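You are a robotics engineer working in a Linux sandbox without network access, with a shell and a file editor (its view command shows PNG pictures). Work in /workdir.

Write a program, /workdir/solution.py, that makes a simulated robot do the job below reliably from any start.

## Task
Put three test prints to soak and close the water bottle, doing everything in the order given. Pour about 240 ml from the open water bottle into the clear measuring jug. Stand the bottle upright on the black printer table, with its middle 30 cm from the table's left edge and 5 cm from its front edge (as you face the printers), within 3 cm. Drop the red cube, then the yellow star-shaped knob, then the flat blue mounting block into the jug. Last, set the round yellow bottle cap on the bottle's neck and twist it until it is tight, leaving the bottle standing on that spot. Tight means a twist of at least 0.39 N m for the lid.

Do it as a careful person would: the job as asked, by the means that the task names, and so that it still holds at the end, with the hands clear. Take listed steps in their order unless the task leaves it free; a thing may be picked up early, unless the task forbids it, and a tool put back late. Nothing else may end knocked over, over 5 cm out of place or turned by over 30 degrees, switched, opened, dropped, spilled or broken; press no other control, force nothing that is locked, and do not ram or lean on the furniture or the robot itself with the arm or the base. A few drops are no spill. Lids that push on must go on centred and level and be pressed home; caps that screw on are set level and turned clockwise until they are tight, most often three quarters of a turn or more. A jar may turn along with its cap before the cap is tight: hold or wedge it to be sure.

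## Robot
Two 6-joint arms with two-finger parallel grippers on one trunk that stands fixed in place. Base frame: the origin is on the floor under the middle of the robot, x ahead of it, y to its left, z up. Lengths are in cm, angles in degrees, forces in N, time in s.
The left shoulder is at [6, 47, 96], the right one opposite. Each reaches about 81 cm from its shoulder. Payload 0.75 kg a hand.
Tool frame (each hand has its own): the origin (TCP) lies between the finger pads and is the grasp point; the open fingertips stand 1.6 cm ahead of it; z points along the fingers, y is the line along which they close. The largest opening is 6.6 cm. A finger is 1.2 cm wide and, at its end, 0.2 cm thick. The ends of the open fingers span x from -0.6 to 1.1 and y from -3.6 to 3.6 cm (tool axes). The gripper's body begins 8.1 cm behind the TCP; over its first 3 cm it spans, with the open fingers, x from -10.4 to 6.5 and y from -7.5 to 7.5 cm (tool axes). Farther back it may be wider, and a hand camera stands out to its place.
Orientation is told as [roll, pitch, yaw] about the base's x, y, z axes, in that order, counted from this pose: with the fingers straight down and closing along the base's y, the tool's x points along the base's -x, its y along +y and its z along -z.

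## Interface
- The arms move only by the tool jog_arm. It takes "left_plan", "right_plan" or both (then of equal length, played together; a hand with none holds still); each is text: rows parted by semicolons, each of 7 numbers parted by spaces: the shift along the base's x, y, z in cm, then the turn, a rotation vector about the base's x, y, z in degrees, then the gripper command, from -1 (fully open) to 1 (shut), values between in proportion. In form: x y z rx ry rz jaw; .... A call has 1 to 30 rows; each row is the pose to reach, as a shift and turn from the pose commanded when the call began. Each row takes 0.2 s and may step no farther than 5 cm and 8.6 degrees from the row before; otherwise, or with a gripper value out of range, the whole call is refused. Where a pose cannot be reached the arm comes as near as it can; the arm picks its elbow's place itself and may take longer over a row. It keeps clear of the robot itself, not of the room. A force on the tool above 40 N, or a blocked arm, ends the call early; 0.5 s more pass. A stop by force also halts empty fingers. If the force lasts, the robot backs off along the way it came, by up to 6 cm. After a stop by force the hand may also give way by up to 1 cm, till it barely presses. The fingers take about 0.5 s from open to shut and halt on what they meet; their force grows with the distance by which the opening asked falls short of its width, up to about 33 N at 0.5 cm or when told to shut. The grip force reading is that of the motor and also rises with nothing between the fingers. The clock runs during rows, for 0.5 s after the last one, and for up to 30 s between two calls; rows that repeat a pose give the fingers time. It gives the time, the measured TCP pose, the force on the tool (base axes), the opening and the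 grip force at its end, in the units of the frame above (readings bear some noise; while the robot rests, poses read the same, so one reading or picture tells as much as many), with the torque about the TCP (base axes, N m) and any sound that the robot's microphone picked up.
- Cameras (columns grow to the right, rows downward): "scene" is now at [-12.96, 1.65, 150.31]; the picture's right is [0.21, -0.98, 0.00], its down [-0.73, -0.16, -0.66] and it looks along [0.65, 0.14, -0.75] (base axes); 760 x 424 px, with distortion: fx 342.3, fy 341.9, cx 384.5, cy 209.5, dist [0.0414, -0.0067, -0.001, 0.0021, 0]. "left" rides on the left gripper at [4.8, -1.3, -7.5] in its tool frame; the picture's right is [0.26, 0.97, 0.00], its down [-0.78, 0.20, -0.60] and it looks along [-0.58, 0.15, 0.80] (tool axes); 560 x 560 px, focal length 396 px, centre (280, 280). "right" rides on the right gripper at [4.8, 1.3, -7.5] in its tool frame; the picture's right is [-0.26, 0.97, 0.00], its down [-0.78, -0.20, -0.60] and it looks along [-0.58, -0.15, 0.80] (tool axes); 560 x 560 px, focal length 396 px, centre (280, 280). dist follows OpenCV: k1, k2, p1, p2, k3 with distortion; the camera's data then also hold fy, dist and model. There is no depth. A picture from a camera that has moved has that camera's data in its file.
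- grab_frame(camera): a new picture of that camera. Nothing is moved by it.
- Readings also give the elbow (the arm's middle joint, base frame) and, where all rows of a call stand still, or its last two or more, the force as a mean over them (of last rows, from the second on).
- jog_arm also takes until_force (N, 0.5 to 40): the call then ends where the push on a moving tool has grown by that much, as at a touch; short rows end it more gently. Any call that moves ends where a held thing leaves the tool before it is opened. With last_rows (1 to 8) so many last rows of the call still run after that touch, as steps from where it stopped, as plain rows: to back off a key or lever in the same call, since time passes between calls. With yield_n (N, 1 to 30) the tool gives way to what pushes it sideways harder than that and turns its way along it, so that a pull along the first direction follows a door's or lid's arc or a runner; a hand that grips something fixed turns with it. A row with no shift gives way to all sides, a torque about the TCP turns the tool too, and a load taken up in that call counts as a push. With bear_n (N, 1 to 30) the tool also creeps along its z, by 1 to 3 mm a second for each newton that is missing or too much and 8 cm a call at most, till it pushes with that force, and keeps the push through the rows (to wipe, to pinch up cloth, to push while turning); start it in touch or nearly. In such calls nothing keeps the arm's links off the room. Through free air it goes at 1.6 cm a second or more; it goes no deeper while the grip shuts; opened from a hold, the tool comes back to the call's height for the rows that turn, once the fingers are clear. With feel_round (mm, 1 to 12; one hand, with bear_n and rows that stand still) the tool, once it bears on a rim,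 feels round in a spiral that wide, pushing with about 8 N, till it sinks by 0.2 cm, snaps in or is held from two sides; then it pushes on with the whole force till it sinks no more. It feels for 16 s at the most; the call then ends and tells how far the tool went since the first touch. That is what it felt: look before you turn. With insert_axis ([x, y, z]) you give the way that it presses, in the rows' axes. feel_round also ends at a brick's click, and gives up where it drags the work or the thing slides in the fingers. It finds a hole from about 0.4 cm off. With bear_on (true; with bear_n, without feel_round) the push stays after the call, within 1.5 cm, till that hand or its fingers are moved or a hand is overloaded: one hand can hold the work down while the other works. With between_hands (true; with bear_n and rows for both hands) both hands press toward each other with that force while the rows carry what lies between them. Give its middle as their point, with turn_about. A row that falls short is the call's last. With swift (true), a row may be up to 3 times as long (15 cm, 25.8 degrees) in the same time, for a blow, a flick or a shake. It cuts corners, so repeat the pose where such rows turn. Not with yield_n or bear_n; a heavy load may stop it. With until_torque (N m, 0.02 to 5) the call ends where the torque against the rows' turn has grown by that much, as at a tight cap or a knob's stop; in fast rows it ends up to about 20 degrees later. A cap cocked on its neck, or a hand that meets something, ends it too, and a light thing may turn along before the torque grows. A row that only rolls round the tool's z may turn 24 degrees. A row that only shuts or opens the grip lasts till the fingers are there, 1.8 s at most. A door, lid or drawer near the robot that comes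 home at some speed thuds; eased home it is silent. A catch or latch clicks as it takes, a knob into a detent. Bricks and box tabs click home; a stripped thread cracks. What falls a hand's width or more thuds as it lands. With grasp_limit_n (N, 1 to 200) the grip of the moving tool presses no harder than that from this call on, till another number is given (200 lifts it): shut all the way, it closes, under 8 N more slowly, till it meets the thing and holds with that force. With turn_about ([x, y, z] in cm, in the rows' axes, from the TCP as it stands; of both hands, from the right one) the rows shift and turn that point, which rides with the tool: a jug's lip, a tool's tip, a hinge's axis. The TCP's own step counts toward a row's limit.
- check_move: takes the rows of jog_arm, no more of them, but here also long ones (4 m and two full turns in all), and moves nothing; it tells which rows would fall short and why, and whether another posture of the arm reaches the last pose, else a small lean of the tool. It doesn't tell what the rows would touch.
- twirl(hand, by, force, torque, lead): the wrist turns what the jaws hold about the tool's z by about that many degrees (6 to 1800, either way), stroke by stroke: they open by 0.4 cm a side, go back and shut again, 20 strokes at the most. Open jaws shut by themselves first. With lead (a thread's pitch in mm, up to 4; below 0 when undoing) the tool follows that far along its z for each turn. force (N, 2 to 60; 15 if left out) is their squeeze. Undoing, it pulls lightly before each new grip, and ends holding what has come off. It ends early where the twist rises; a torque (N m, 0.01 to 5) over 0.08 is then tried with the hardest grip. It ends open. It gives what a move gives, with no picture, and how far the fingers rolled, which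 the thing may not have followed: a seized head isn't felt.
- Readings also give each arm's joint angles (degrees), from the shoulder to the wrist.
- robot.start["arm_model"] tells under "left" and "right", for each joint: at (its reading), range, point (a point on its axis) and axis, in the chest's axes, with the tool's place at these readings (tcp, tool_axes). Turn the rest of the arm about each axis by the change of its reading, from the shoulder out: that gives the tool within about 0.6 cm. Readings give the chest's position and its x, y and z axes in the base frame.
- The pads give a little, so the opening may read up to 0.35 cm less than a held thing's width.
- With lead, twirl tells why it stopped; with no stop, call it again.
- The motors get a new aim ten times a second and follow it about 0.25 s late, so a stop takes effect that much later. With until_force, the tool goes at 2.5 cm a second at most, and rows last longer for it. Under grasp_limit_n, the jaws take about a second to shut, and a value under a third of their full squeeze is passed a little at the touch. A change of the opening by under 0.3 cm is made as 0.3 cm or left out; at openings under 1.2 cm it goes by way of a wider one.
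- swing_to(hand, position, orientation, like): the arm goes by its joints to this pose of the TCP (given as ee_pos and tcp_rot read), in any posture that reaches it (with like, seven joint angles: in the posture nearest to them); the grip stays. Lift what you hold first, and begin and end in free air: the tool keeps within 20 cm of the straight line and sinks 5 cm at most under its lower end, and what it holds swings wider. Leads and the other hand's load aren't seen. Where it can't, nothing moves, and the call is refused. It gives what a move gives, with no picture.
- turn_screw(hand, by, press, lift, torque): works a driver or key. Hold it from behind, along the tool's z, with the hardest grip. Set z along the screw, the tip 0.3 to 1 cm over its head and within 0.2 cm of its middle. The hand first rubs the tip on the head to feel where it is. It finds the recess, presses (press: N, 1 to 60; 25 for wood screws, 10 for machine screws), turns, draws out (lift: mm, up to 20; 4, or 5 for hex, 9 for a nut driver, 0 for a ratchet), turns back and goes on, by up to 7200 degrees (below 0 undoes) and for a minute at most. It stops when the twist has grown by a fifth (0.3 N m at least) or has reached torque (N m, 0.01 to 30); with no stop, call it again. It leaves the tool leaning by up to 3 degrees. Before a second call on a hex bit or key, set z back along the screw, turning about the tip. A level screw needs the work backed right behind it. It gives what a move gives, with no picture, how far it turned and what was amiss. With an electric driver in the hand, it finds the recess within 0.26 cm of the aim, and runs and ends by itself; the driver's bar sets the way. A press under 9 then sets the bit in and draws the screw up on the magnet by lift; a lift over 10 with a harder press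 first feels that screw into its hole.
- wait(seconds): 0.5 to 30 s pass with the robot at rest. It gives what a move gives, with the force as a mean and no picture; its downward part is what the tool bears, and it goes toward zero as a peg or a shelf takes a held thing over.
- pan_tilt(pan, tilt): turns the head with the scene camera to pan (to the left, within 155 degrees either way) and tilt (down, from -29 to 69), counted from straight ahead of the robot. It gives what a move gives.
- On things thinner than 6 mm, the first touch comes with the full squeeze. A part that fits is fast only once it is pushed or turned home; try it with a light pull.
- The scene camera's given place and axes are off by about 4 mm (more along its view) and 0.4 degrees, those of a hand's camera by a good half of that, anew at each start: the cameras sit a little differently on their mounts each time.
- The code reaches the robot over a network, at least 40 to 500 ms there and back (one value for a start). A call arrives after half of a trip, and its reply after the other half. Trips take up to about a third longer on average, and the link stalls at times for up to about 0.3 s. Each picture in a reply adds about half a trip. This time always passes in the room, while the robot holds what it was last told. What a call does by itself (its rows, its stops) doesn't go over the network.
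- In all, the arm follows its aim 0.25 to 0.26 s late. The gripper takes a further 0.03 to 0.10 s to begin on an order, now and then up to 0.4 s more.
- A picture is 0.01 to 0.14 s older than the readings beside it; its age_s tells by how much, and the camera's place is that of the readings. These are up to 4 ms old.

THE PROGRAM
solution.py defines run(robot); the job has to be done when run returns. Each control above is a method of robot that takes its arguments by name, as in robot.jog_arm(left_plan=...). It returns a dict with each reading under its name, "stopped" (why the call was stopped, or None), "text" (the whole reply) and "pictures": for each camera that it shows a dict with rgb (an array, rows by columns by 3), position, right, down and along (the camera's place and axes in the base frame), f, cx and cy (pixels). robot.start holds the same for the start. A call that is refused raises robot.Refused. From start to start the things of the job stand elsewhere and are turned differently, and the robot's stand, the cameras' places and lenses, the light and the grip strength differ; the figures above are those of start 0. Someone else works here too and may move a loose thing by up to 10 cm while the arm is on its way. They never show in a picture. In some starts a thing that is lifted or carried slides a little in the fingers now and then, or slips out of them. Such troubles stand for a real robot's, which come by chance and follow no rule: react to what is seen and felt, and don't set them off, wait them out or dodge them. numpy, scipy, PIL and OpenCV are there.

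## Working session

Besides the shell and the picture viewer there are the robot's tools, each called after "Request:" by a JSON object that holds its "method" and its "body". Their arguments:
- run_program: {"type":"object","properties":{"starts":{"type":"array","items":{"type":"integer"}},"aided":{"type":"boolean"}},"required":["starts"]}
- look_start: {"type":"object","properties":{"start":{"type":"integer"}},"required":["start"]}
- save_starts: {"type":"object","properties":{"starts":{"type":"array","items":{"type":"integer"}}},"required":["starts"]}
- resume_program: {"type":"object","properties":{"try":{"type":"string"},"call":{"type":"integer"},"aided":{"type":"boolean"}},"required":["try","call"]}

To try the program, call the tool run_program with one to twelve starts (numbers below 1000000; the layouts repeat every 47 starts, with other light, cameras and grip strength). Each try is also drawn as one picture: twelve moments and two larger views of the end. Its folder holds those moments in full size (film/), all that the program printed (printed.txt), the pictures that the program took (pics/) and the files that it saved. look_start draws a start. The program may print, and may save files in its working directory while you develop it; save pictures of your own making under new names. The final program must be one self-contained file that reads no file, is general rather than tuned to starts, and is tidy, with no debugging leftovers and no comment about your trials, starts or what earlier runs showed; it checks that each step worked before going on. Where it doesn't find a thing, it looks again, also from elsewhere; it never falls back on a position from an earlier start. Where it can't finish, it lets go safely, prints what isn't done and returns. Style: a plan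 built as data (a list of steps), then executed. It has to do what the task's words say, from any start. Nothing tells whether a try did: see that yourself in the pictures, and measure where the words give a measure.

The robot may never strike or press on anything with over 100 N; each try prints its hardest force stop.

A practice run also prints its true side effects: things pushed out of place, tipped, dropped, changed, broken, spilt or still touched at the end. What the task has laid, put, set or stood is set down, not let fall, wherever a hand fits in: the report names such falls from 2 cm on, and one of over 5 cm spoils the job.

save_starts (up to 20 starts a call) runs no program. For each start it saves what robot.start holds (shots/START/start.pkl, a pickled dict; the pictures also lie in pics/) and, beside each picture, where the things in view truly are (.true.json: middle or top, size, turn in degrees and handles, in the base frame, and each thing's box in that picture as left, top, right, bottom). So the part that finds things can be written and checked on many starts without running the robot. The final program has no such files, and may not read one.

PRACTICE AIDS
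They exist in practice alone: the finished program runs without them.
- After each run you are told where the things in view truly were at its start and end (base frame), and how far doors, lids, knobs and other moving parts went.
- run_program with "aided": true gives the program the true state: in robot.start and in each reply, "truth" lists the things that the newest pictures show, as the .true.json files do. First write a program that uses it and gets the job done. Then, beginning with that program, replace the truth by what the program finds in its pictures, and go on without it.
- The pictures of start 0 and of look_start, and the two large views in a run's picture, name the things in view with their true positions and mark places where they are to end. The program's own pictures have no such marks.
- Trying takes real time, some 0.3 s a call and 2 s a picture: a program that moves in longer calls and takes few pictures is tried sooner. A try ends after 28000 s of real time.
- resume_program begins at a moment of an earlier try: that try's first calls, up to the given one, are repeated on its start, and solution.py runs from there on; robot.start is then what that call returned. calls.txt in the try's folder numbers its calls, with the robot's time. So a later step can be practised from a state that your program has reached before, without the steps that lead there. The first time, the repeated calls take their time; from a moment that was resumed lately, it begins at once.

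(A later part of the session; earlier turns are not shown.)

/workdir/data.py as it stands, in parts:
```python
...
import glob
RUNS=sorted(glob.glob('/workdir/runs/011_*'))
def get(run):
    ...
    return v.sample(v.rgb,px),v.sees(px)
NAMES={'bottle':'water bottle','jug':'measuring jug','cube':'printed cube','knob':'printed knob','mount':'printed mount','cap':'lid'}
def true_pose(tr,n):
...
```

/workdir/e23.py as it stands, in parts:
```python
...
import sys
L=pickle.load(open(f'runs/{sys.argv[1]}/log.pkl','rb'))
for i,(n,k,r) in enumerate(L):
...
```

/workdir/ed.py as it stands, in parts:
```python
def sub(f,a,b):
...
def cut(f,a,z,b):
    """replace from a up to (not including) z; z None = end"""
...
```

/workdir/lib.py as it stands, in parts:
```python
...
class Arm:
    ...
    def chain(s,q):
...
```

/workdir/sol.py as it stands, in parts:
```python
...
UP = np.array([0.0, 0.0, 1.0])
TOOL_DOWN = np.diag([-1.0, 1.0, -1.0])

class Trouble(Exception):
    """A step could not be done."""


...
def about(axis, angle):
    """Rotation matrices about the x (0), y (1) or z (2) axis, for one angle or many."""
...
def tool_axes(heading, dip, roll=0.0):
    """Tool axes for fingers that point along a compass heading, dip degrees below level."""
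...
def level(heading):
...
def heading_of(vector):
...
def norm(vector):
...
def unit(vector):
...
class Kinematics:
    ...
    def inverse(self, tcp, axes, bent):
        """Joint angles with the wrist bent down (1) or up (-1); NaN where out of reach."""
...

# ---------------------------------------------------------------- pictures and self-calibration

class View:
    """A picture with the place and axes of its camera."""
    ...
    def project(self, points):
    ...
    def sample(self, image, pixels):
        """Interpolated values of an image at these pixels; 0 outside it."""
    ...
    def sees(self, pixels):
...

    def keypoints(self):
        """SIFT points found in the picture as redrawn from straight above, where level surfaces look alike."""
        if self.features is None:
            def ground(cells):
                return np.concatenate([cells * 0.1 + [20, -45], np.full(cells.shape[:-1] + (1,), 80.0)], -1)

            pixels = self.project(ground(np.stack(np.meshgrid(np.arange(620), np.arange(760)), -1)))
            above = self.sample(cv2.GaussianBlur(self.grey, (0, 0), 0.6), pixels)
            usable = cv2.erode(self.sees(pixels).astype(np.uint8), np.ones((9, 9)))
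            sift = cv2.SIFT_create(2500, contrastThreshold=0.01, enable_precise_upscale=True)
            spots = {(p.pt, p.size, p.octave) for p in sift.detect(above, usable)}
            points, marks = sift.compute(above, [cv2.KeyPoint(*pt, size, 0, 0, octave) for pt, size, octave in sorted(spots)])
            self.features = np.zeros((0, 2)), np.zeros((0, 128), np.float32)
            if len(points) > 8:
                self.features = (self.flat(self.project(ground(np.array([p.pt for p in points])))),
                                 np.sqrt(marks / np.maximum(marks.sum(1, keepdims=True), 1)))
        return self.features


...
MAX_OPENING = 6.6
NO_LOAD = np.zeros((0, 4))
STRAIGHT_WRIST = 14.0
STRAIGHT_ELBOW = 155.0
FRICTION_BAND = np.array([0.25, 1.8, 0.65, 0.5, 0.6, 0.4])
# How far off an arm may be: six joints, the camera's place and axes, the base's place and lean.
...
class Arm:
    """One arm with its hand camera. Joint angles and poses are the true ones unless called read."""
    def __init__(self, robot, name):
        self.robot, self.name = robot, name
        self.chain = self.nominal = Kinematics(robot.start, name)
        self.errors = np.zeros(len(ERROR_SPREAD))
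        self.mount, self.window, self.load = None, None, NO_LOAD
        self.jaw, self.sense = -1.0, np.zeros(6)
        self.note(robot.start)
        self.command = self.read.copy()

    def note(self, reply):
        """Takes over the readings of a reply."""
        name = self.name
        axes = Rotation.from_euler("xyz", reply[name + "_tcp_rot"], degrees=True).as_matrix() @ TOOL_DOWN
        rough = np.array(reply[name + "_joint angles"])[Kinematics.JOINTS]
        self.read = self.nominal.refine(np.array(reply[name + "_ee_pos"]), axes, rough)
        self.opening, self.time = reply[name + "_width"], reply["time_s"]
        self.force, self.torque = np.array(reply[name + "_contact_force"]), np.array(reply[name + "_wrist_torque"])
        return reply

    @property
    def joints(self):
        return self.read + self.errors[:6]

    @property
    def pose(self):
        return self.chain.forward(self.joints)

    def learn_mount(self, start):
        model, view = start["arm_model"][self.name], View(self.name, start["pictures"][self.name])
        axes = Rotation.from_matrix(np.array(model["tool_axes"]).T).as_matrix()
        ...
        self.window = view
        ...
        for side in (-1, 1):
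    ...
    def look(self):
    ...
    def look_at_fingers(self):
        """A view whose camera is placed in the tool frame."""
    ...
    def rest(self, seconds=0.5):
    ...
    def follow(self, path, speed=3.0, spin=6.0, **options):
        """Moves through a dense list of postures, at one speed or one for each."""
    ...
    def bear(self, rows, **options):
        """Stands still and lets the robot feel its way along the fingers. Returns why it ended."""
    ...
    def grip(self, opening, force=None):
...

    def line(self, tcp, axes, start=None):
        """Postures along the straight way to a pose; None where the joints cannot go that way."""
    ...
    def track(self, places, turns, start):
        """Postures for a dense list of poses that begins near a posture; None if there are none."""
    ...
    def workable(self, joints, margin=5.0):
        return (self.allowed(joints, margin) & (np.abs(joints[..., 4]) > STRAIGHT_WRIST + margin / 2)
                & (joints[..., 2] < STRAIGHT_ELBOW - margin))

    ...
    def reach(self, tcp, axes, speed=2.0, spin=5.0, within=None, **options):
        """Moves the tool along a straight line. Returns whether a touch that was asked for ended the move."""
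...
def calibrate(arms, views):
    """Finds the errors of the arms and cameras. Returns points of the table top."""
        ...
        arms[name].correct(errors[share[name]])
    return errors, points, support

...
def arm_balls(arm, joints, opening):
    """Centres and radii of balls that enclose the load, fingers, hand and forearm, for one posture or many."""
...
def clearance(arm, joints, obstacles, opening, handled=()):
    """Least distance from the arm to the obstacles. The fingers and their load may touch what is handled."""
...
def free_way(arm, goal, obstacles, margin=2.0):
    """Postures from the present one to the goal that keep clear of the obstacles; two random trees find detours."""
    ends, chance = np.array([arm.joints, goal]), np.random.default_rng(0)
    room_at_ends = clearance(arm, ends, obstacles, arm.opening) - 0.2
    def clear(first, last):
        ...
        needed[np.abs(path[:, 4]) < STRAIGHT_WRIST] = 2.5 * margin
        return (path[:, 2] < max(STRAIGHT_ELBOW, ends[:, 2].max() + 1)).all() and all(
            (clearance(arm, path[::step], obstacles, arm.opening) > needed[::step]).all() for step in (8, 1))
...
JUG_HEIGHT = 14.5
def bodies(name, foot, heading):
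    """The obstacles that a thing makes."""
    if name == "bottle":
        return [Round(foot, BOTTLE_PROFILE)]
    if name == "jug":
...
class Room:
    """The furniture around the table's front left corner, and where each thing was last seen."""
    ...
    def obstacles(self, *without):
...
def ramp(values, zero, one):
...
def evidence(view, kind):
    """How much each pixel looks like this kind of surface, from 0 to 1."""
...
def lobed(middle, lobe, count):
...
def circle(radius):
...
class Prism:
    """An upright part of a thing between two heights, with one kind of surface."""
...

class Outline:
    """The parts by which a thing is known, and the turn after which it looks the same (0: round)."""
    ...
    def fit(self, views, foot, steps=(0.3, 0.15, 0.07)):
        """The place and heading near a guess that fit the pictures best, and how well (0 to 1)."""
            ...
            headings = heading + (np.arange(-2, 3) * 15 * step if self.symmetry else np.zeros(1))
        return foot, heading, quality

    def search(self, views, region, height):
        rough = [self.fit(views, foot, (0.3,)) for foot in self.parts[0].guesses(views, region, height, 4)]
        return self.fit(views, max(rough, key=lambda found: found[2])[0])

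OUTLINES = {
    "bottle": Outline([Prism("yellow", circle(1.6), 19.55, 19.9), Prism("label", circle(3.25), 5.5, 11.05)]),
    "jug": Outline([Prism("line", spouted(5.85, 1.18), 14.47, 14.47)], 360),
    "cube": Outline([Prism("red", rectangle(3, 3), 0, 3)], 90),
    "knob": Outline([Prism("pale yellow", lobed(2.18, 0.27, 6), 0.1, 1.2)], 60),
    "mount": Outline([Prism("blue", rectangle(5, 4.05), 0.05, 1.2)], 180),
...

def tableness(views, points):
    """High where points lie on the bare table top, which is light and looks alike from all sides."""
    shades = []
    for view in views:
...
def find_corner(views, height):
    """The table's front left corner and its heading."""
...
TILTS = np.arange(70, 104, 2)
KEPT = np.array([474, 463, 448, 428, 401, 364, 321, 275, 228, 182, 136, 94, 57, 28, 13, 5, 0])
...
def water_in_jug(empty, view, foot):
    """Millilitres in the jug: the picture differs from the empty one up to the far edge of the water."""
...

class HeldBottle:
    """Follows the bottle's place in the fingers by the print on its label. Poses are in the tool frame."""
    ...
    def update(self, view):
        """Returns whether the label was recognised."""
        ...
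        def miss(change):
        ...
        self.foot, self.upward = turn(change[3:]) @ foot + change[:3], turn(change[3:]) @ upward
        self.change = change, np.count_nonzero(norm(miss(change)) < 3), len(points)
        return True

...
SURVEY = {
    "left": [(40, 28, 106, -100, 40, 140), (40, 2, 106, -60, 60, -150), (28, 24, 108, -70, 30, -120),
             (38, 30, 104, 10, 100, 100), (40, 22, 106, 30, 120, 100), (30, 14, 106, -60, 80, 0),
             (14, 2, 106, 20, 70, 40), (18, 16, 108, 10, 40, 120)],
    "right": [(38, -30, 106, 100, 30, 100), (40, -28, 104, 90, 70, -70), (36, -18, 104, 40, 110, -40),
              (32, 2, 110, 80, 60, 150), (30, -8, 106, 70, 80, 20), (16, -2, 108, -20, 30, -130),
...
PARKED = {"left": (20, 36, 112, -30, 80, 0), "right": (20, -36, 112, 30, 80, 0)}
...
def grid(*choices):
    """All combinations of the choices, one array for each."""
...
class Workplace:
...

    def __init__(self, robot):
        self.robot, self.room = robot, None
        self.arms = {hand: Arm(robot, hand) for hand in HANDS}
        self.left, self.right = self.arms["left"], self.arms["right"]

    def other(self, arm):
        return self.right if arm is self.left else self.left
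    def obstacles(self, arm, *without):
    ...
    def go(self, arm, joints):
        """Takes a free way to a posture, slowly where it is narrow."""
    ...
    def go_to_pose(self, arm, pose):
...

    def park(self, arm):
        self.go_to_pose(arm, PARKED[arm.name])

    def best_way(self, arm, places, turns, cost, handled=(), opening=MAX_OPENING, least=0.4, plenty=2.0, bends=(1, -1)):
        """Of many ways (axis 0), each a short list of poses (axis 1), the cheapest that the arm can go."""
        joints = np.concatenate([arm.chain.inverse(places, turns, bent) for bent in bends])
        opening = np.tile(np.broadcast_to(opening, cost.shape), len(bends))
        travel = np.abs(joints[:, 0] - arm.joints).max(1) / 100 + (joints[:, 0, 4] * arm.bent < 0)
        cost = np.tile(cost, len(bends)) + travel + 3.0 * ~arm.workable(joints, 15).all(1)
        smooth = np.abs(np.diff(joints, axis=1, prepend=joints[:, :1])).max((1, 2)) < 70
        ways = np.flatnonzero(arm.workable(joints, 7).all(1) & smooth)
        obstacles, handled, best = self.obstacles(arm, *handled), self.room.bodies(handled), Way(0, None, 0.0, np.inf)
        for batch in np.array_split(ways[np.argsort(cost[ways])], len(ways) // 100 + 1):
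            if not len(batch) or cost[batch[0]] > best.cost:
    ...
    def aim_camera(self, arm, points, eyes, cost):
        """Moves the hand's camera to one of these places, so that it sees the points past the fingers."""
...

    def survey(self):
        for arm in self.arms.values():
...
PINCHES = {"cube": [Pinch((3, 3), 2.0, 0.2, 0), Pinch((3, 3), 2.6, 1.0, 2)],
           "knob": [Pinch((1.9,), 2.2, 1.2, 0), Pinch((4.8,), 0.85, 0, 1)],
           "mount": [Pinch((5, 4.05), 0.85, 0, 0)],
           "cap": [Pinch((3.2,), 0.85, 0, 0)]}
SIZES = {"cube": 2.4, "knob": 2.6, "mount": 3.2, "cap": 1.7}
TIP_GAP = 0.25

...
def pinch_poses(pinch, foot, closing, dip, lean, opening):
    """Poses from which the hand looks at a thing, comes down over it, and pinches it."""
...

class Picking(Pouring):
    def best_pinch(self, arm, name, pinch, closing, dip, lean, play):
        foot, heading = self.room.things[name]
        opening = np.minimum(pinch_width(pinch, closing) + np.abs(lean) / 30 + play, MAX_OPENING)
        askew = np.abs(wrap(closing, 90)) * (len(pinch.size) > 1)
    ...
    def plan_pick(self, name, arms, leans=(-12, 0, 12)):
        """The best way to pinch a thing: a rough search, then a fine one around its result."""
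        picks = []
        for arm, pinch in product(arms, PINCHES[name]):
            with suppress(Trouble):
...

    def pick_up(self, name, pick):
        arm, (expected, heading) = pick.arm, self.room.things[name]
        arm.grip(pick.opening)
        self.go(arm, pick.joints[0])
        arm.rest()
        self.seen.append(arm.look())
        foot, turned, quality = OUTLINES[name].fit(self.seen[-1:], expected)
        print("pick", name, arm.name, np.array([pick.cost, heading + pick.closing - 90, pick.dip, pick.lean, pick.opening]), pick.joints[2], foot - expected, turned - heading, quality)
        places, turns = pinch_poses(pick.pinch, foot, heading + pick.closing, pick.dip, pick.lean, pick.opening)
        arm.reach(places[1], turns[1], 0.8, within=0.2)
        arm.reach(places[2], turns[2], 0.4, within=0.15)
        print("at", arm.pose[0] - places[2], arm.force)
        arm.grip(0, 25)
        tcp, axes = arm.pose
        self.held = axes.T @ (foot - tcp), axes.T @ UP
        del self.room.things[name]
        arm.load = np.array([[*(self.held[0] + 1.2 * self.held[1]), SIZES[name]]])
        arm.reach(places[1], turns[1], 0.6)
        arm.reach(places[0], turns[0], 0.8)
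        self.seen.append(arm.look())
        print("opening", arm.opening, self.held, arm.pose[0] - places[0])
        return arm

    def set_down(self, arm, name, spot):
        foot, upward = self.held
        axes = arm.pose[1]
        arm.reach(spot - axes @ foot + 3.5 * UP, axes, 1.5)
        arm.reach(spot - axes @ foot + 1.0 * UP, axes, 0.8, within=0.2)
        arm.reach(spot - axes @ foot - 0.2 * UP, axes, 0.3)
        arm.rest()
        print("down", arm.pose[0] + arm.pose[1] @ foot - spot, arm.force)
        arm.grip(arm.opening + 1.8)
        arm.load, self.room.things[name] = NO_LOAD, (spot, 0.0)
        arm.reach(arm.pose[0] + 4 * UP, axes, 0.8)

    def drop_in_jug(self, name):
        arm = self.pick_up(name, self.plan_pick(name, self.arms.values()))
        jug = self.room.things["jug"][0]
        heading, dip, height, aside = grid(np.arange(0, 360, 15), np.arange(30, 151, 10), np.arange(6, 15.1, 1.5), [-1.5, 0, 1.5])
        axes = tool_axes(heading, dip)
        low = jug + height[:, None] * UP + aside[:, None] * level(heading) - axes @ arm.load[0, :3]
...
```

```bash
cd /workdir; python3 - <<'E'
from ed import *
# ---- arm
sub('c_arm.py','''NO_LOAD = np.zeros((0, 4))
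STRAIGHT_WRIST = 14.0
STRAIGHT_ELBOW = 155.0
''','''STRAIGHT_WRIST = 14.0
STRAIGHT_ELBOW, FOLDED_ELBOW = 20.0, 155.0
''')
sub('c_arm.py','self.mount, self.window, self.load = None, None, NO_LOAD','self.mount, self.window, self.held = None, None, None')
sub('c_arm.py','''                & (joints[..., 2] < STRAIGHT_ELBOW - margin))''','''                & (joints[..., 2] > STRAIGHT_ELBOW + margin) & (joints[..., 2] < FOLDED_ELBOW - margin))''')
sub('c_arm.py','''    def learn_mount(self''','''    @property
    def load(self):
        """Balls (x, y, z, radius) in the tool frame that enclose what the hand holds."""
        return self.held.balls() if self.held else np.zeros((0, 4))

    def learn_mount(self''')
sub('c_arm.py','''    def line(self''','''    def twirl(self, angle, **options):
        """Turns what the fingers hold, stroke by stroke. Returns how far they rolled, and why they stopped."""
        reply = self.note(self.robot.twirl(hand=self.name, by=angle, **options))
        self.command, self.sense, self.jaw = self.read.copy(), np.zeros(6), 1 - 2 * self.opening / MAX_OPENING
        return reply["fingers rolled"], reply["stopped"] or ""

    def line(self''')
sub('d_room.py','''        return (path[:, 2] < max(STRAIGHT_ELBOW, ends[:, 2].max() + 1)).all() and all(''','''        elbow = np.clip(path[:, 2], min(STRAIGHT_ELBOW + 5, *ends[:, 2] - 1), max(FOLDED_ELBOW, *ends[:, 2] + 1))
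        return (elbow == path[:, 2]).all() and all(''')
sub('d_room.py','''    ends, chance = np.array([arm.joints, goal]), np.random.default_rng(0)''','''    ends, chance = np.array([arm.joints, goal]), np.random.default_rng(int(arm.time))''')
sub('d_room.py','''    if name == "bottle":
        return [Round''','''    if name in ("bottle", "spot"):
        return [Round''')
sub('b_view.py','''    def keypoints(self)''','''    def cover_balls(self, centres, radii):
        depths = (centres - self.place) @ self.axes[:, 2]
        for pixel, size in zip(self.project(centres[depths > radii]), (radii / depths)[depths > radii]):
            cv2.circle(self.clear, np.clip(pixel, -3e4, 3e4).astype(int).tolist(), int(1.15 * size * self.focal[0]), 0, -1)

    def keypoints(self)''')
# ---- finding
sub('e_find.py','''class Outline:''','''Found = namedtuple("Found", "foot heading quality")


class Outline:''')
sub('e_find.py','        return foot, heading, quality','        return Found(foot, heading, quality)')
sub('e_find.py','max(rough, key=lambda found: found[2])[0])','max(rough, key=lambda found: found.quality).foot)')
cut('f_gauge.py','class HeldBottle','    @property','''class Held:
    """A thing between the fingers, with its foot and its upright axis in the tool frame."""

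    RADII = {"cube": 2.4, "knob": 2.6, "mount": 3.2, "cap": 1.7}

    def __init__(self, name, arm, foot):
        tcp, self.axes = arm.pose
        self.name, self.foot, self.upward = name, self.axes.T @ (foot - tcp) * [1, 0, 1], self.axes.T @ UP

    def balls(self):
        return np.array([[*(self.foot + 1.2 * self.upward), self.RADII[self.name]]])


class HeldBottle(Held):
    """Follows the bottle's place in the fingers by the print on its label."""

    def __init__(self, arm, foot):
        super().__init__("bottle", arm, foot)
        self.first, self.picture = (self.foot, self.upward), arm.look_at_fingers()

''')
sub('f_gauge.py','''        self.change = change, np.count_nonzero(norm(miss(change)) < 3), len(points)
''','''        log("slid", change, np.count_nonzero(norm(miss(change)) < 3), len(points))
''')
sub('a_geom.py','''class Trouble''','''def log(*words):
    pass


class Trouble''')
# ---- workplace
cut('g_job.py','    def __init__(self, robot)','    def other','''    def __init__(self, robot):
        self.robot, self.room, self.scene = robot, None, None
        self.arms = {hand: Arm(robot, hand) for hand in HANDS}
        self.left, self.right = self.arms["left"], self.arms["right"]

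''')
cut('g_job.py','    def park(self','    def best_way','''    def park(self, arm):
        self.go_to_pose(arm, PARKED[arm.name])

    def back_out(self, arm, distance=5.0):
        """Draws the hand straight out from among the things, in the direction with the most room."""
        tcp, axes = arm.pose
        ways = [arm.line(tcp + distance * unit(share * UP - (1 - share) * axes[:, 2]), axes) for share in (0.1, 0.3, 0.5, 0.7, 1)]
        ways = [way for way in ways if way is not None]
        rooms = [np.minimum(clearance(arm, way, self.obstacles(arm), arm.opening), 2) for way in ways]
        if ways:
            arm.follow(ways[np.argmax([3 * room.min() + room.mean() for room in rooms])], 0.8)

''')
cut('g_job.py','    def survey(self)',None,'''    def look(self, camera):
        """A view in which the arms and what they hold are marked as hidden."""
        if camera == "scene":
            view = View(camera, self.robot.grab_frame(camera=camera)["pictures"][camera])
            view.place, view.axes = self.scene or view.told
        else:
            view = self.arms[camera].look()
        for arm in self.arms.values():
            centres, radii = arm_balls(arm, arm.joints, arm.opening)
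            shown = len(arm.load) if arm.name == camera else None
            view.cover_balls(centres[:shown], radii[:shown])
        log("view", view)
        return view

    def tour(self, arms):
        """Views of the table from all round."""
        views = []
        for arm in arms:
            arm.grip(MAX_OPENING)
            for pose in SURVEY[arm.name]:
                joints = arm.chain.inverse(np.array(pose[:3]), tool_axes(*pose[3:]), 1)
                if self.room is None or clearance(arm, joints, self.obstacles(arm), MAX_OPENING) > 2:
                    self.go(arm, joints)
                    arm.rest()
                    views.append(self.look(arm.name))
            self.park(arm)
        return views

    def search(self, name, views):
        return OUTLINES[name].search(views, (self.room.spot(0, 58)[:2], self.room.spot(26, 0)[:2]), self.room.corner[2])

    def find_things(self, views):
        held = [arm.held.name for arm in self.arms.values() if arm.held]
        for name in OUTLINES:
            if name not in held + self.finished:
                found = self.search(name, views)
                log("found", name, found)
                self.room.things.pop(name, None)
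                if found.quality > RECOGNISED[name]:
                    self.room.things[name] = found[:2]

    def place_of(self, name):
        if name not in self.room.things:
            raise Trouble(f"the {name} is not found")
        return self.room.things[name][0]

    def check_places(self, *names):
        """Makes sure that none of these things is seen elsewhere than where it was."""
        views = [self.look(camera) for camera in ("scene", *HANDS)]
        for name in names:
            if name in self.room.things:
                found = OUTLINES[name].fit(views, self.place_of(name))
                log("check", name, found.foot - self.place_of(name), round(found.quality, 2))
                if found.quality < 1.5 * RECOGNISED[name]:
                    found = max(found, self.search(name, views), key=lambda found: found.quality)
                    log("   search", name, found.foot - self.place_of(name), round(found.quality, 2))
                if found.quality > RECOGNISED[name] and norm(found.foot - self.place_of(name)) > 1.0:
                    raise Trouble(f"the {name} has been moved")

    def survey(self):
        """Calibrates the arms on the table's pattern, and finds the table and the things."""
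        for arm in self.arms.values():
            arm.learn_mount(self.robot.start)
            self.park(arm)
        self.robot.pan_tilt(pan=0, tilt=50)
        views = [self.look("scene"), *self.tour(self.arms.values())]
        points = calibrate(self.arms, views)
        self.scene = views[0].place, views[0].axes
        self.room = Room(*find_corner(views, np.median(points[:, 2])))
        log("corner", self.room.corner, self.room.heading)
        self.find_things(views[1:])
        for name in OUTLINES:
            self.place_of(name)
''')
sub('g_job.py','self.robot, self.room, self.scene = robot, None, None','self.robot, self.room, self.scene, self.finished = robot, None, None, []')
sub('c_arm.py','    return errors, points, support','    log("support", support.astype(int), errors[:6], errors[size:size + 6])\n    return points')
sub('e_find.py','''

def tableness''','''
RECOGNISED = {"bottle": 0.2, "jug": 0.2, "cube": 0.35, "knob": 0.35, "mount": 0.35, "cap": 0.35}


def tableness''')
E
cat > src/h_pour.py <<'E'
# ---------------------------------------------------------------- the bottle

GRIP_HEIGHT = 9.3
CARRY_HEIGHT = 16.5
FIRM = 25


def around(foot, radius, heights):
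    """Points on rings around an upright axis."""
    heading, height = grid(np.arange(0, 360, 30), heights)
    return foot + radius * level(heading) + height[:, None] * UP


class Pouring(Workplace):
    """Taking the bottle, pouring from it and standing it."""

    def __init__(self, robot):
        super().__init__(robot)
        self.fills = []

    def grasp_bottle(self, arm, natural, bends):
        """Comes up to the bottle's shoulder, slides down around its body and grips. Returns where it stands."""
        foot = self.place_of("bottle")
        heading, dip = grid(natural + np.arange(-80, 81, 5), [8, 14])
        steps = np.array([(-7, 17.5), (0.5, 17), (0.5, 13), (0.5, GRIP_HEIGHT)])
        places = foot + steps[:, :1] * level(heading)[:, None] + steps[:, 1:] * UP
        turns = np.repeat(tool_axes(heading, dip)[:, None], len(steps), 1)
        way = self.best_way(arm, places, turns, dip / 4 + np.abs(heading - natural) / 15, ["bottle"], bends=bends)
        places, axes, across = places[way.number], turns[way.number, 0], level(heading[way.number] + 90)
        arm.grip(MAX_OPENING)
        self.go(arm, way.joints[0])
        arm.rest()
        seen = OUTLINES["bottle"].fit([self.look(arm.name)], foot)
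        log("bottle", heading[way.number], dip[way.number], way.room, seen.foot - foot, seen.quality)
        if seen.quality < RECOGNISED["bottle"] or norm(seen.foot - foot) > 1.2:
            raise Trouble("the bottle is not where it was")
        self.check_places("bottle", "jug")
        shift = across * (across @ (seen.foot - foot))
        arm.reach(places[1] + shift, axes, within=0.15)
        arm.reach(places[3] + shift, axes, 1.0)
        arm.grip(0, FIRM)
        if arm.opening < 4.5:
            raise Trouble("the fingers missed the bottle")
        return foot + shift

    def take_bottle(self):
        arm = self.right
        if not arm.held:
            arm.held = HeldBottle(arm, self.grasp_bottle(arm, 20, (-1,)))
            del self.room.things["bottle"]
        self.carry_bottle()

    def carry_bottle(self):
        """Brings the held bottle upright and higher than the jug."""
        arm, bottle = self.right, self.right.held
        tcp, axes = arm.pose
        upright = bottle.upright(heading_of(axes[:, 2]))
        rise = self.room.corner[2] + CARRY_HEIGHT - (tcp + upright @ bottle.foot)[2]
        arm.reach(tcp + rise * UP, axes, 1.5)
        arm.reach(tcp + rise * UP, upright, 1.5, 4)
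        self.check_bottle()

    def check_bottle(self):
        arm = self.right
        if not arm.held.update(arm.look_at_fingers()):
            log("label not recognised")
        if arm.opening < 4:
            raise Trouble("the bottle has slipped out")

    def pouring_poses(self, heading, height, tilts):
        """Poses that tip the bottle to the hand's left until its mouth is over the jug."""
        bottle, left = self.right.held, level(heading + 90)
        turns = bottle.upright(heading)[..., None, :, :] @ about(2, -np.append(tilts, 88))
        mouth = self.place_of("jug") + np.multiply.outer(height, UP) - 1.0 * left
        away = 8 * ramp(tilts, 66, 10)[:, None] * UP - 2 * ramp(tilts, 60, 0)[:, None] * left[..., None, :]
        return (mouth - turns[..., -1, :, :] @ bottle.mouth)[..., None, :] + away, turns[..., :-1, :, :]

    def watch_jug(self):
        foot = self.place_of("jug")
        heading, distance, height = grid(np.arange(80, 200, 10), [21, 24], [6.5, 8])
        eyes = foot + distance[:, None] * level(heading) + height[:, None] * UP
        self.aim_camera(self.left, around(foot, 5.5, [0, 2, 4, 6, 14.5]), eyes, np.abs(heading - 125) / 15 + height + distance / 3)

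    def tip_bottle(self, amount, empty):
        """Tips the bottle further, step by step, while the left camera follows the water in the jug.

        Each level that is read tells how much the bottle held at first. Without a picture of the empty jug
        the tilt alone decides."""
        arm, goal = self.right, 80.0
        for _ in range(10):
            arm.roll(arm.held.tilt(arm.pose[1]) - goal, 0.3 if self.fills else 0.6)
            arm.rest(5)
            self.check_bottle()
            tilt = arm.held.tilt(arm.pose[1])
            kept = np.interp(tilt, TILTS, KEPT)
            seen = water_in_jug(empty, self.look("left"), self.place_of("jug")) if empty else 0
            if seen > 25 and seen + kept < KEPT[0] + 50:
                self.fills.append(seen + kept)
            fill = np.median(self.fills[-3:]) if self.fills else 0
            missing = amount - max(0, kept and np.clip(seen + kept, fill - 10, fill + 10) - kept if seen > 25 else fill - kept)
            log("tilt", np.array([goal, tilt, seen, missing]), np.array(self.fills), arm.pose[0] + arm.pose[1] @ arm.held.mouth - self.place_of("jug"))
            if missing < 6 or tilt > 99:
                break
            goal = min(tilt + 4, 100, np.interp(missing * (0.8 if missing > 45 else 1) - kept, -KEPT, TILTS))
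        arm.roll(tilt - 66, 4)
        return amount - missing

    def pour(self, amount):
        arm = self.right
        self.watch_jug()
        self.take_bottle()
        self.check_places("jug")
        heading, height = grid(np.arange(-50, 71, 5), [18.5, 19.3, 20.1, 21])
        places, turns = self.pouring_poses(heading, height, np.array([0, 25, 50, 66, 82, 98]))
        way = self.best_way(arm, places, turns, np.abs(heading - 10) / 15 + 2 * height, opening=arm.opening,
                            least=0.5, plenty=1.0, bends=(arm.bent,))
        heading, height = heading[way.number], height[way.number]
        log("pour", heading, height, way.room)
        arm.reach(places[way.number, 0], turns[way.number, 0], 1.5, 4)
        self.check_places("jug")
        path = arm.track(*self.pouring_poses(heading, height, np.arange(1, 67)), arm.joints)
        if path is None:
            raise Trouble("the bottle cannot be tipped here")
        arm.follow(path, 1.5, 4)
        self.check_bottle()
        arm.reach(*(pose[0] for pose in self.pouring_poses(heading, height, np.array([68]))), 0.5, 1, within=0.4)
        self.check_places("jug")
        empty = None if self.fills else self.look("left")
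        poured = self.tip_bottle(amount, empty)
        arm.follow(path[::-1], 1.5, 4)
        log("poured", poured, empty and water_in_jug(empty, self.look("left"), self.place_of("jug")))
        if poured < 0.9 * amount:
            raise Trouble("too little water is in the jug")
        self.park(self.left)

    def stand_bottle(self):
        """Stands the bottle on its spot, unless it is there."""
        arm, spot = self.right, self.room.spot(*BOTTLE_SPOT)
        if not arm.held and norm(self.place_of("bottle") - spot) < 1.8:
            return
        self.take_bottle()
        self.check_places(*OUTLINES)
        bottle = arm.held
        heading, aside, out = grid(np.arange(-40, 91, 5), np.arange(0, 360, 45), [0, 0.8, 1.6])
        feet, turns = spot + out[:, None] * level(aside), bottle.upright(heading)
        steps = np.array([(0, CARRY_HEIGHT), (0, 8), (0, 1.0), (0, 0)])
        places = (feet - turns @ bottle.foot)[:, None] + steps[:, :1] * level(heading)[:, None] + steps[:, 1:] * UP
        way = self.best_way(arm, places, np.repeat(turns[:, None], len(steps), 1), np.abs(heading - 20) / 15 + 10 * out,
                            ["table"], plenty=1.2, bends=(arm.bent,))
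        places, foot, heading = places[way.number], feet[way.number], heading[way.number]
        arm.reach(places[0], turns[way.number], 1.5, 4)
        self.check_bottle()
        axes = bottle.upright(heading)
        arm.reach(foot - axes @ bottle.foot + 1.5 * UP, axes, 1.5, within=0.3)
        self.check_bottle()
        axes = bottle.upright(heading)
        arm.reach(foot - axes @ bottle.foot - 0.5 * UP, axes, 0.3, 1)
        arm.rest()
        tcp, axes = arm.pose
        log("stood", heading, way.room, tcp + axes @ bottle.foot - spot, bottle.tilt(axes), arm.force)
        arm.grip(MAX_OPENING)
        arm.held, self.room.things["bottle"] = None, (np.append((tcp + axes @ bottle.foot)[:2], spot[2]), 0.0)
        arm.reach(arm.pose[0] - 6 * level(heading) + UP, axes, 1.0)
        self.back_out(arm)
        self.park(arm)
        self.check_places("bottle")
E
python3 - <<'E'
from ed import *
sub('a_geom.py','HANDS = ','''WATER = 240            # ml
BOTTLE_SPOT = 5, 30    # cm from the table's front edge and from its left edge
TIGHT = 0.39           # N m

HANDS = ''')
sub('i_pick.py','SIZES = {"cube": 2.4, "knob": 2.6, "mount": 3.2, "cap": 1.7}\n','')
sub('i_pick.py','class Picking(Pouring):\n','class Picking(Pouring):\n    """Picking up the small things, setting them aside and dropping them into the jug."""\n\n')
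sub('i_pick.py','''        foot, heading = self.room.things[name]
        opening = np.minimum''','''        foot, heading = self.place_of(name), self.room.things[name][1]
        opening = np.minimum''')
sub('i_pick.py','''        picks = []
        for arm, pinch''','''        self.place_of(name)
        picks = []
        for arm, pinch''')
cut('i_pick.py','    def pick_up(self',None,'''    def pick_up(self, name, pick):
        arm, (expected, heading) = pick.arm, self.room.things[name]
        arm.grip(pick.opening)
        self.go(arm, pick.joints[0])
        arm.rest()
        seen = OUTLINES[name].fit([self.look(arm.name)], expected)
        log("pick", name, arm.name, np.array([pick.cost, heading + pick.closing - 90, pick.dip, pick.lean, pick.opening]), seen.foot - expected, round(seen.heading - heading), round(seen.quality, 2))
        if seen.quality < RECOGNISED[name] or norm(seen.foot - expected) > 0.8:
            raise Trouble(f"the {name} is not where it was")
        places, turns = pinch_poses(pick.pinch, seen.foot, heading + pick.closing, pick.dip, pick.lean, pick.opening)
        arm.reach(places[1], turns[1], 0.8, within=0.2)
        arm.reach(places[2], turns[2], 0.4, within=0.15)
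        log("   at", arm.pose[0] - places[2], arm.force)
        arm.grip(0, FIRM)
        self.check_grip(arm, name)
        arm.held = Held(name, arm, seen.foot)
        del self.room.things[name]
        arm.reach(places[1], turns[1], 0.6)
        arm.reach(places[0], turns[0], 0.8)
        log("   opening", arm.opening)
        self.check_grip(arm, name)
        return arm

    def check_grip(self, arm, name):
        if arm.opening < 0.8:
            raise Trouble(f"the {name} is not in the fingers")

    def holder(self, name):
        return next((arm for arm in self.arms.values() if arm.held and arm.held.name == name), None)

    def set_down(self, arm):
        """Sets a held thing down on the nearest free part of the table, well away from the bottle's spot."""
        held, spot = arm.held, self.room.spot(*BOTTLE_SPOT)
        front, left, turned = grid(np.arange(2.5, 21, 1.5), np.arange(BOTTLE_SPOT[1] + 15, 54, 2), np.arange(-90, 91, 30))
        feet, axes = self.room.spot(front, left), about(2, turned) @ held.axes
        places = (feet - axes @ held.foot)[:, None] + np.array([5, 0])[:, None] * UP
        way = self.best_way(arm, places, np.repeat(axes[:, None], 2, 1), norm(feet - spot) / 3 + np.abs(turned) / 60,
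                            ["table"], arm.opening + 1.8, plenty=1.2, bends=(arm.bent,))
        foot, place, axes = feet[way.number], places[way.number, 1], axes[way.number]
        self.go(arm, way.joints[0])
        arm.reach(place + UP, axes, 0.8, within=0.2)
        arm.reach(place - 0.3 * UP, axes, 0.3)
        arm.rest()
        log("down", front[way.number], left[way.number], arm.pose[0] - place, arm.force)
        self.check_grip(arm, held.name)
        arm.grip(min(arm.opening + 1.8, MAX_OPENING))
        arm.held, self.room.things[held.name] = None, (foot, turned[way.number])
        arm.reach(place + 3 * UP - 2.5 * axes[:, 2], axes, 0.8)
        seen = OUTLINES[held.name].fit([self.look(arm.name)], foot)
        log("   lies", seen.foot - foot, seen.quality)
        if seen.quality < RECOGNISED[held.name]:
            raise Trouble(f"the {held.name} does not lie where it was put")
        self.room.things[held.name] = seen[:2]

    def floats(self, name, views):
        """Whether the views agree that something of this thing's colour is in the jug."""
        heading, radius, height = grid(np.arange(0, 360, 10), np.arange(0, 4.6, 0.5), np.arange(1, 8, 0.5))
        points = self.place_of("jug") + radius[:, None] * level(heading) + height[:, None] * UP
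        kind = {"cube": "red", "knob": "yellow", "mount": "blue"}[name]
        shown = [np.ma.array(view.sample(evidence(view, kind), view.project(points)), mask=~view.sees(view.project(points)))
                 for view in views]
        agreed = np.ma.stack(shown).min(0).filled(0) * (np.ma.stack(shown).count(0) > 1)
        log("floats", name, [round(float((values.filled(0) > 0.3).mean()), 2) for values in shown], (agreed > 0.3).mean(), agreed.max())
        return (agreed > 0.3).mean() > 0.005

    def drop_in_jug(self, name):
        if name in self.finished:
            return
        arm = self.holder(name) or self.pick_up(name, self.plan_pick(name, self.arms.values()))
        heading, dip, height, aside = grid(np.arange(0, 360, 15), np.arange(10, 171, 10), np.arange(10, 19.1, 1.5), [-1.5, 0, 1.5])
        axes = tool_axes(heading, dip)
        low = self.place_of("jug") + height[:, None] * UP + aside[:, None] * level(heading) - axes @ arm.load[0, :3]
        rise = np.maximum(JUG_HEIGHT + 4.5 - height, 1)[:, None, None] * np.array([1, 0.5, 0])[:, None]
        places = low[:, None] + rise * unit(UP - axes[:, None, :, 2]) / unit(UP - axes[:, None, :, 2])[..., 2:]
        way = self.best_way(arm, places, np.repeat(axes[:, None], 3, 1), height + np.abs(aside), opening=arm.opening + 1,
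                            least=0.6, plenty=1.2, bends=(arm.bent,))
        log("drop", heading[way.number], dip[way.number], height[way.number], aside[way.number], way.room)
        places, axes = places[way.number], axes[way.number]
        self.go(arm, way.joints[0])
        self.check_places("jug")
        arm.reach(places[2], axes, 1.0)
        self.check_grip(arm, name)
        arm.grip(arm.opening + 1)
        arm.held = None
        arm.rest()
        arm.reach(places[0], axes, 1.0)
        self.park(arm)
        arm.grip(MAX_OPENING)
        if not self.floats(name, [self.look(camera) for camera in ("scene", *HANDS)]):
            log("NOT SEEN IN JUG")
        self.finished.append(name)
''')
E
cat > src/j_cap.py <<'E'
# ---------------------------------------------------------------- the cap

SQUEEZED_RING = Outline([Prism("pale yellow", lobed(1.55, 0.07, 2), 19.6, 19.9)], 180)
CAP_SEAT = 20.6


class Capping(Picking):
    """Closing the bottle."""

    def upright_pinch(self):
        """The best way to take the cap from straight above, which screwing it on calls for."""
        return self.best_pinch(self.right, "cap", PINCHES["cap"][0], *grid(np.arange(0, 360, 10), [90], [0], [1.8]))

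    def clear_cap(self):
        """Sets the cap aside if the bottle on its spot would leave no room to take it from above."""
        arm = self.holder("cap")
        if not arm:
            if norm(self.place_of("cap") - self.room.spot(*BOTTLE_SPOT)) > 13:
                with suppress(Trouble):
                    if self.upright_pinch().cost < 5:
                        return
            arm = self.pick_up("cap", self.plan_pick("cap", [self.right], [0]))
        self.set_down(arm)
        self.park(arm)

    def cap_poses(self, foot, heading):
        """Poses with the camera straight above the bottle's neck, and with the held cap on its seat."""
        arm, turns = self.right, np.stack([tool_axes(heading, 102), tool_axes(heading, 90)], -3)
        places = [foot + 34 * UP - turns[..., 0, :, :] @ arm.mount[0], foot + CAP_SEAT * UP - turns[..., 1, :, :] @ arm.held.foot]
        return np.stack(places, -2), turns

    def check_cap(self):
        """Measures where the cap is between the fingers."""
        held, view = self.right.held, self.right.look_at_fingers()
        view.place, view.axes = TOOL_DOWN @ view.place, TOOL_DOWN @ view.axes
        seen = OUTLINES["cap"].fit([view], TOOL_DOWN @ held.foot)
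        log("cap in hand", held.foot, TOOL_DOWN @ seen.foot, seen.quality, view)
        held.foot = TOOL_DOWN @ seen.foot

    def seat_cap(self):
        arm, foot = self.right, self.place_of("bottle")
        heading = np.arange(0, 360, 10)
        places, turns = self.cap_poses(foot, heading)
        roll = arm.chain.inverse(places[:, 1], turns[:, 1], 1)[:, 5]
        way = self.best_way(arm, places, turns, np.abs(np.nan_to_num(roll) + 45) / 40, ["bottle"], arm.opening, bends=(1,))
        self.go(arm, way.joints[0])
        for _ in range(4):
            arm.rest()
            self.check_cap()
            neck = SQUEEZED_RING.fit([self.look(arm.name)], foot)
            log("ring", heading[way.number], way.joints[1], neck.foot - foot, neck.quality)
            (above, seat), (tilted, axes) = self.cap_poses(neck.foot, heading[way.number])
            arm.reach(seat + 1.3 * UP, axes, 0.7, within=0.08)
            log("   above", arm.pose[0] - seat)
            arm.reach(seat + 0.2 * UP, axes, 0.15)
            arm.bear(8, bear_n=3)
            log("   borne", arm.pose[0] - seat)
            if (arm.pose[0] - seat)[2] > 0.45:
                arm.bear(3, bear_n=4, feel_round=3)
                log("   felt", arm.pose[0] - seat)
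            if (arm.pose[0] - seat)[2] < 0.45:
                return
            arm.reach(arm.pose[0] + 2 * UP, axes, 0.3)
            arm.reach(above, tilted, 1.0)
        raise Trouble("the cap does not go onto the neck")

    def close_bottle(self):
        arm, steady = self.right, self.left
        self.clear_cap()
        self.stand_bottle()
        self.room.things["bottle"] = self.grasp_bottle(steady, -45, (1, -1)), 0.0
        self.pick_up("cap", self.upright_pinch())
        self.check_cap()
        self.seat_cap()
        arm.held = None
        steady.grip(0, 40)
        for _ in range(2):
            rolled, stopped = arm.twirl(720, force=15, torque=1.4 * TIGHT, lead=3)
            log("twirl", rolled, stopped, arm.pose[0] - self.place_of("bottle"), arm.joints[5])
        self.finished.append("cap")
        arm.grip(MAX_OPENING)
        self.back_out(arm)
        self.park(arm)
        steady.grip(MAX_OPENING)
        tcp, axes = steady.pose
        steady.reach(tcp + 7.5 * UP, axes, 1.0)
        steady.reach(tcp + 8 * UP - 7.5 * level(heading_of(axes[:, 2])), axes, 1.5)
        self.park(steady)
        self.check_places("bottle")
E
cat > src/k_run.py <<'E'
# ---------------------------------------------------------------- the plan

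class Job(Capping):
    """Carries out steps, and recovers from what goes wrong in them."""

    TRIES = 5

    def recover(self):
        """Frees the hands that hold nothing, and finds all things anew."""
        for arm in (self.right, self.left):
            arm.rest()
            if arm.held and arm.opening < 0.8:
                arm.held = None
            if self.holder("bottle") is arm:
                self.carry_bottle()
                continue
            if not arm.held:
                arm.grip(min(arm.opening + 1.5, MAX_OPENING))
            self.back_out(arm, 7)
            if not arm.held:
                self.park(arm)
        self.find_things(self.tour([arm for arm in self.arms.values() if not arm.held]))

    def carry_out(self, step, arguments):
        """Returns whether the step was done."""
        for attempt in range(self.TRIES):
            try:
                if attempt and self.room:
                    self.recover()
                step(self, *arguments)
                return True
            except (Trouble, self.robot.Refused) as trouble:
                print("trouble:", trouble)
        return False

    def let_go(self):
        """Puts down what the hands hold and takes them away."""
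        for arm in (self.right, self.left):
            with suppress(Trouble, self.robot.Refused):
                if self.holder("bottle") is arm:
                    self.stand_bottle()
                elif arm.held:
                    self.set_down(arm)
                arm.grip(MAX_OPENING)
                self.back_out(arm, 7)
                self.park(arm)


PLAN = [
    ("find the table and the things", Job.survey, ()),
    ("make room around the bottle's spot", Job.clear_cap, ()),
    ("pour the water into the jug", Job.pour, (WATER,)),
    ("stand the bottle on its spot", Job.stand_bottle, ()),
    ("drop the red cube into the jug", Job.drop_in_jug, ("cube",)),
    ("drop the yellow knob into the jug", Job.drop_in_jug, ("knob",)),
    ("drop the blue mounting block into the jug", Job.drop_in_jug, ("mount",)),
    ("screw the cap on tight", Job.close_bottle, ()),
    ("leave the bottle on its spot", Job.stand_bottle, ()),
]


def run(robot):
    job = Job(robot)
    for number, (words, step, arguments) in enumerate(PLAN):
        if not job.carry_out(step, arguments):
            job.let_go()
            print("not done:", "; ".join(words for words, _, _ in PLAN[number:]))
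            return
        log("done", words, job)
    print("all steps are done")
E
cat > dev.py <<'E'
from sol import *
import pickle,os,time,sol,copy,traceback
np.set_printoptions(precision=2,suppress=True,linewidth=220)
def fmt(x):
    if isinstance(x,(float,np.floating)):return f'{x:.2f}'
    if isinstance(x,(tuple,list)):return '('+' '.join(map(fmt,x))+')'
    return ' '.join(str(x).split()).replace('[ ','[')
def P(*a):print(*map(fmt,a),file=open('o.txt','a'))
NAMES={'bottle':'water bottle','jug':'measuring jug','cube':'printed cube','knob':'printed knob','mount':'printed mount','cap':'lid'}
CUR={'views':[],'rec':None}
class Rec:
    """records all calls"""
    def __init__(s,robot):s._r=robot;s.start=robot.start;s.Refused=robot.Refused;s.log=[('start',{},robot.start)];s.n=0;s.true={};CUR['rec']=s
    def __getattr__(s,n):
        if n.startswith('_'):raise AttributeError(n)
        def f(**k):
            r=getattr(s._r,n)(**k);s.n+=1;s.log.append((n,k,{a:b for a,b in r.items() if a!='pictures'}))
            if r.get('stopped'):P('STOP',s.n,n,r['stopped'][:120])
            if r.get('sound') or r.get('sounds'):P('SOUND',s.n,r.get('sound') or r.get('sounds'))
            for t in r.get('truth') or []:
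                if 'centre' in t:
                    o=s.true.get(t['name']);s.true[t['name']]=t
                    if o and min(o['centre'][2],t['centre'][2])>0 and abs(o['centre'][2]-t['centre'][2])<.3 and norm(np.array(o['centre'])-t['centre'])>.7 and t.get('foot_top_z',[99])[0]<76.3:P('MOVED',s.n,n,t['name'],o['centre'],t['centre'],t.get('tilt'))
            return r
        return f
    def __reduce__(s):return (int,(s.n,))
    def save(s):pickle.dump(s.log,open('log.pkl','wb'));pickle.dump(CUR['views'],open('V.pkl','wb'))
def keep(job):pickle.dump(job,open(f'state{job.robot.n}.pkl','wb'))
def log(*a):
    R=CUR['rec']
    if R is None:return
    for x in a:
        if isinstance(x,View):
            v=copy.copy(x);v.maps={};v.features=None;v.n=R.n;v.true=dict(R.true);v.original=None;CUR['views'].append(v)
    if a[0]=='view':return
    if a[0]=='done':keep(a[2]);P('== done',a[1],'state',R.n,'t',max(x.time for x in a[2].arms.values()));return
    P(R.n,*[x for x in a if not isinstance(x,View)])
sol.print=P;sol.log=log
def restore(path,robot=None):
    job=pickle.load(open('/workdir/runs/'+path,'rb'))
    if robot is not None:
        R=Rec(robot);R.n=job.robot;job.robot=R;R.start=pickle.load(open('/workdir/runs/'+path.split('/')[0]+'/log.pkl','rb'))[0][2]
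        R.log[0]=('start',{},R.start)
        for a in job.arms.values():a.robot=R
    return job
def full(robot):
    R=Rec(robot)
    try:sol.run(R)
    except Exception:P(traceback.format_exc()[-900:])
    finally:R.save()
def resume(robot,path,first,last=99):
    J=restore(path,robot)
    try:
        for words,step,args in PLAN[first:last]:
            if not J.carry_out(step,args):P('FAILED',words);J.let_go();break
            log('done',words,J)
    except Exception:P(traceback.format_exc()[-900:])
    finally:J.robot.save()
E
sh build.sh; cat > solution.py <<'E'
import sys
sys.path.insert(0,'/workdir')
from dev import full
def run(robot):full(robot)
E
python3 -c "import dev"
```

```text
(no output)
```

Request:
{"method": "run_program", "body": {"starts": [6], "aided": true}}

```text
start 6: the program ran to its end; ended at 647 s after 345 calls; force stops 0; side effects: none; picture: runs/026_start6/film.png
truly, at the start (base frame, cm): water bottle middle [43.5, -8.6, 86.6], turned -179.0 degrees; measuring jug middle [37.3, 9.5, 83.2], turned -14.0 degrees; printer table top [40.0, -2.0, 76.0], turned -90.0 degrees; printed cube middle [32.0, -3.0, 77.5], turned -149.0 degrees; printed knob middle [43.4, -16.5, 77.3], turned 170.0 degrees; printed mount middle [44.0, -23.0, 77.0], turned -90.0 degrees; belt tension knob middle [48.7, -4.0, 81.6], turned to 150.0 degrees (shut 0.0, open 180.0); lid middle [33.0, -9.0, 76.6], turned -90.0 degrees; printed bracket middle [35.1, -23.8, 77.0], turned 2.0 degrees; blue mount brass insert middle [44.0, -23.0, 78.3], slid to -0.0 (shut 0.0, open 0.6); printed fan cover middle [39.3, -31.3, 77.3], turned -85.0 degrees; data cable middle [51.8, -2.8, 78.5]; filament scrap middle [47.7, -24.1, 76.2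], turned -70.0 degrees; motor cable middle [62.9, 10.1, 82.9]
truly, at the end (base frame, cm): water bottle middle [34.2, -15.0, 86.6], turned -164.0 degrees; measuring jug middle [37.3, 9.5, 83.2], turned -14.0 degrees; printer table top [40.0, -2.0, 76.0], turned -90.0 degrees; printed cube middle [37.6, 11.7, 80.4], turned -160.0 degrees; printed knob middle [37.0, 7.7, 80.6], turned 138.0 degrees; printed mount middle [33.3, 10.2, 79.6], turned -93.0 degrees; lid middle [34.2, -15.0, 97.2], turned 143.0 degrees; large printer print key middle [32.9, -51.0, 81.1], slid to -0.0 (shut 0.0, open 0.2); large printer heat key middle [32.9, -53.3, 81.1], slid to -0.0 (shut 0.0, open 0.2); large printer park key middle [32.9, -55.5, 81.1], slid to -0.0 (shut 0.0, open 0.2); printed fan cover middle [39.3, -31.3, 77.3], turned -85.0 degrees; printed bracket middle [35.1, -23.8, 77.0], turned 2.0 degrees
truly, parts that move: belt tension knob turns from 0 (shut) to 180 (open) degrees: 150 at the start, 150 to 150 on the way, 150 at the end; blue mount brass insert slides from 0 (shut) to 6 (open) mm: -0 at the start, -0 to -0 on the way, 0 at the end; large printer print key slides from 0 (shut) to 2 (open) mm: -0 at the start, -0 to -0 on the way, -0 at the end; near spool dryer lid turns from 0 (shut) to 98 (open) degrees: -0 at the start, -0 to -0 on the way, -0 at the end; small printer park key slides from 0 (shut) to 2 (open) mm: -0 at the start, -0 to -0 on the way, -0 at the end; small printer heat key slides from 0 (shut) to 2 (open) mm: -0 at the start, -0 to -0 on the way, -0 at the end; camera light button slides from 0 (shut) to 2 (open) mm: -0 at the start, -0 to -0 on the way, -0 at the end; small printer print key slides from 0 (shut) to 2 (open) mm: -0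 at the start, -0 to -0 on the way, -0 at the end
```

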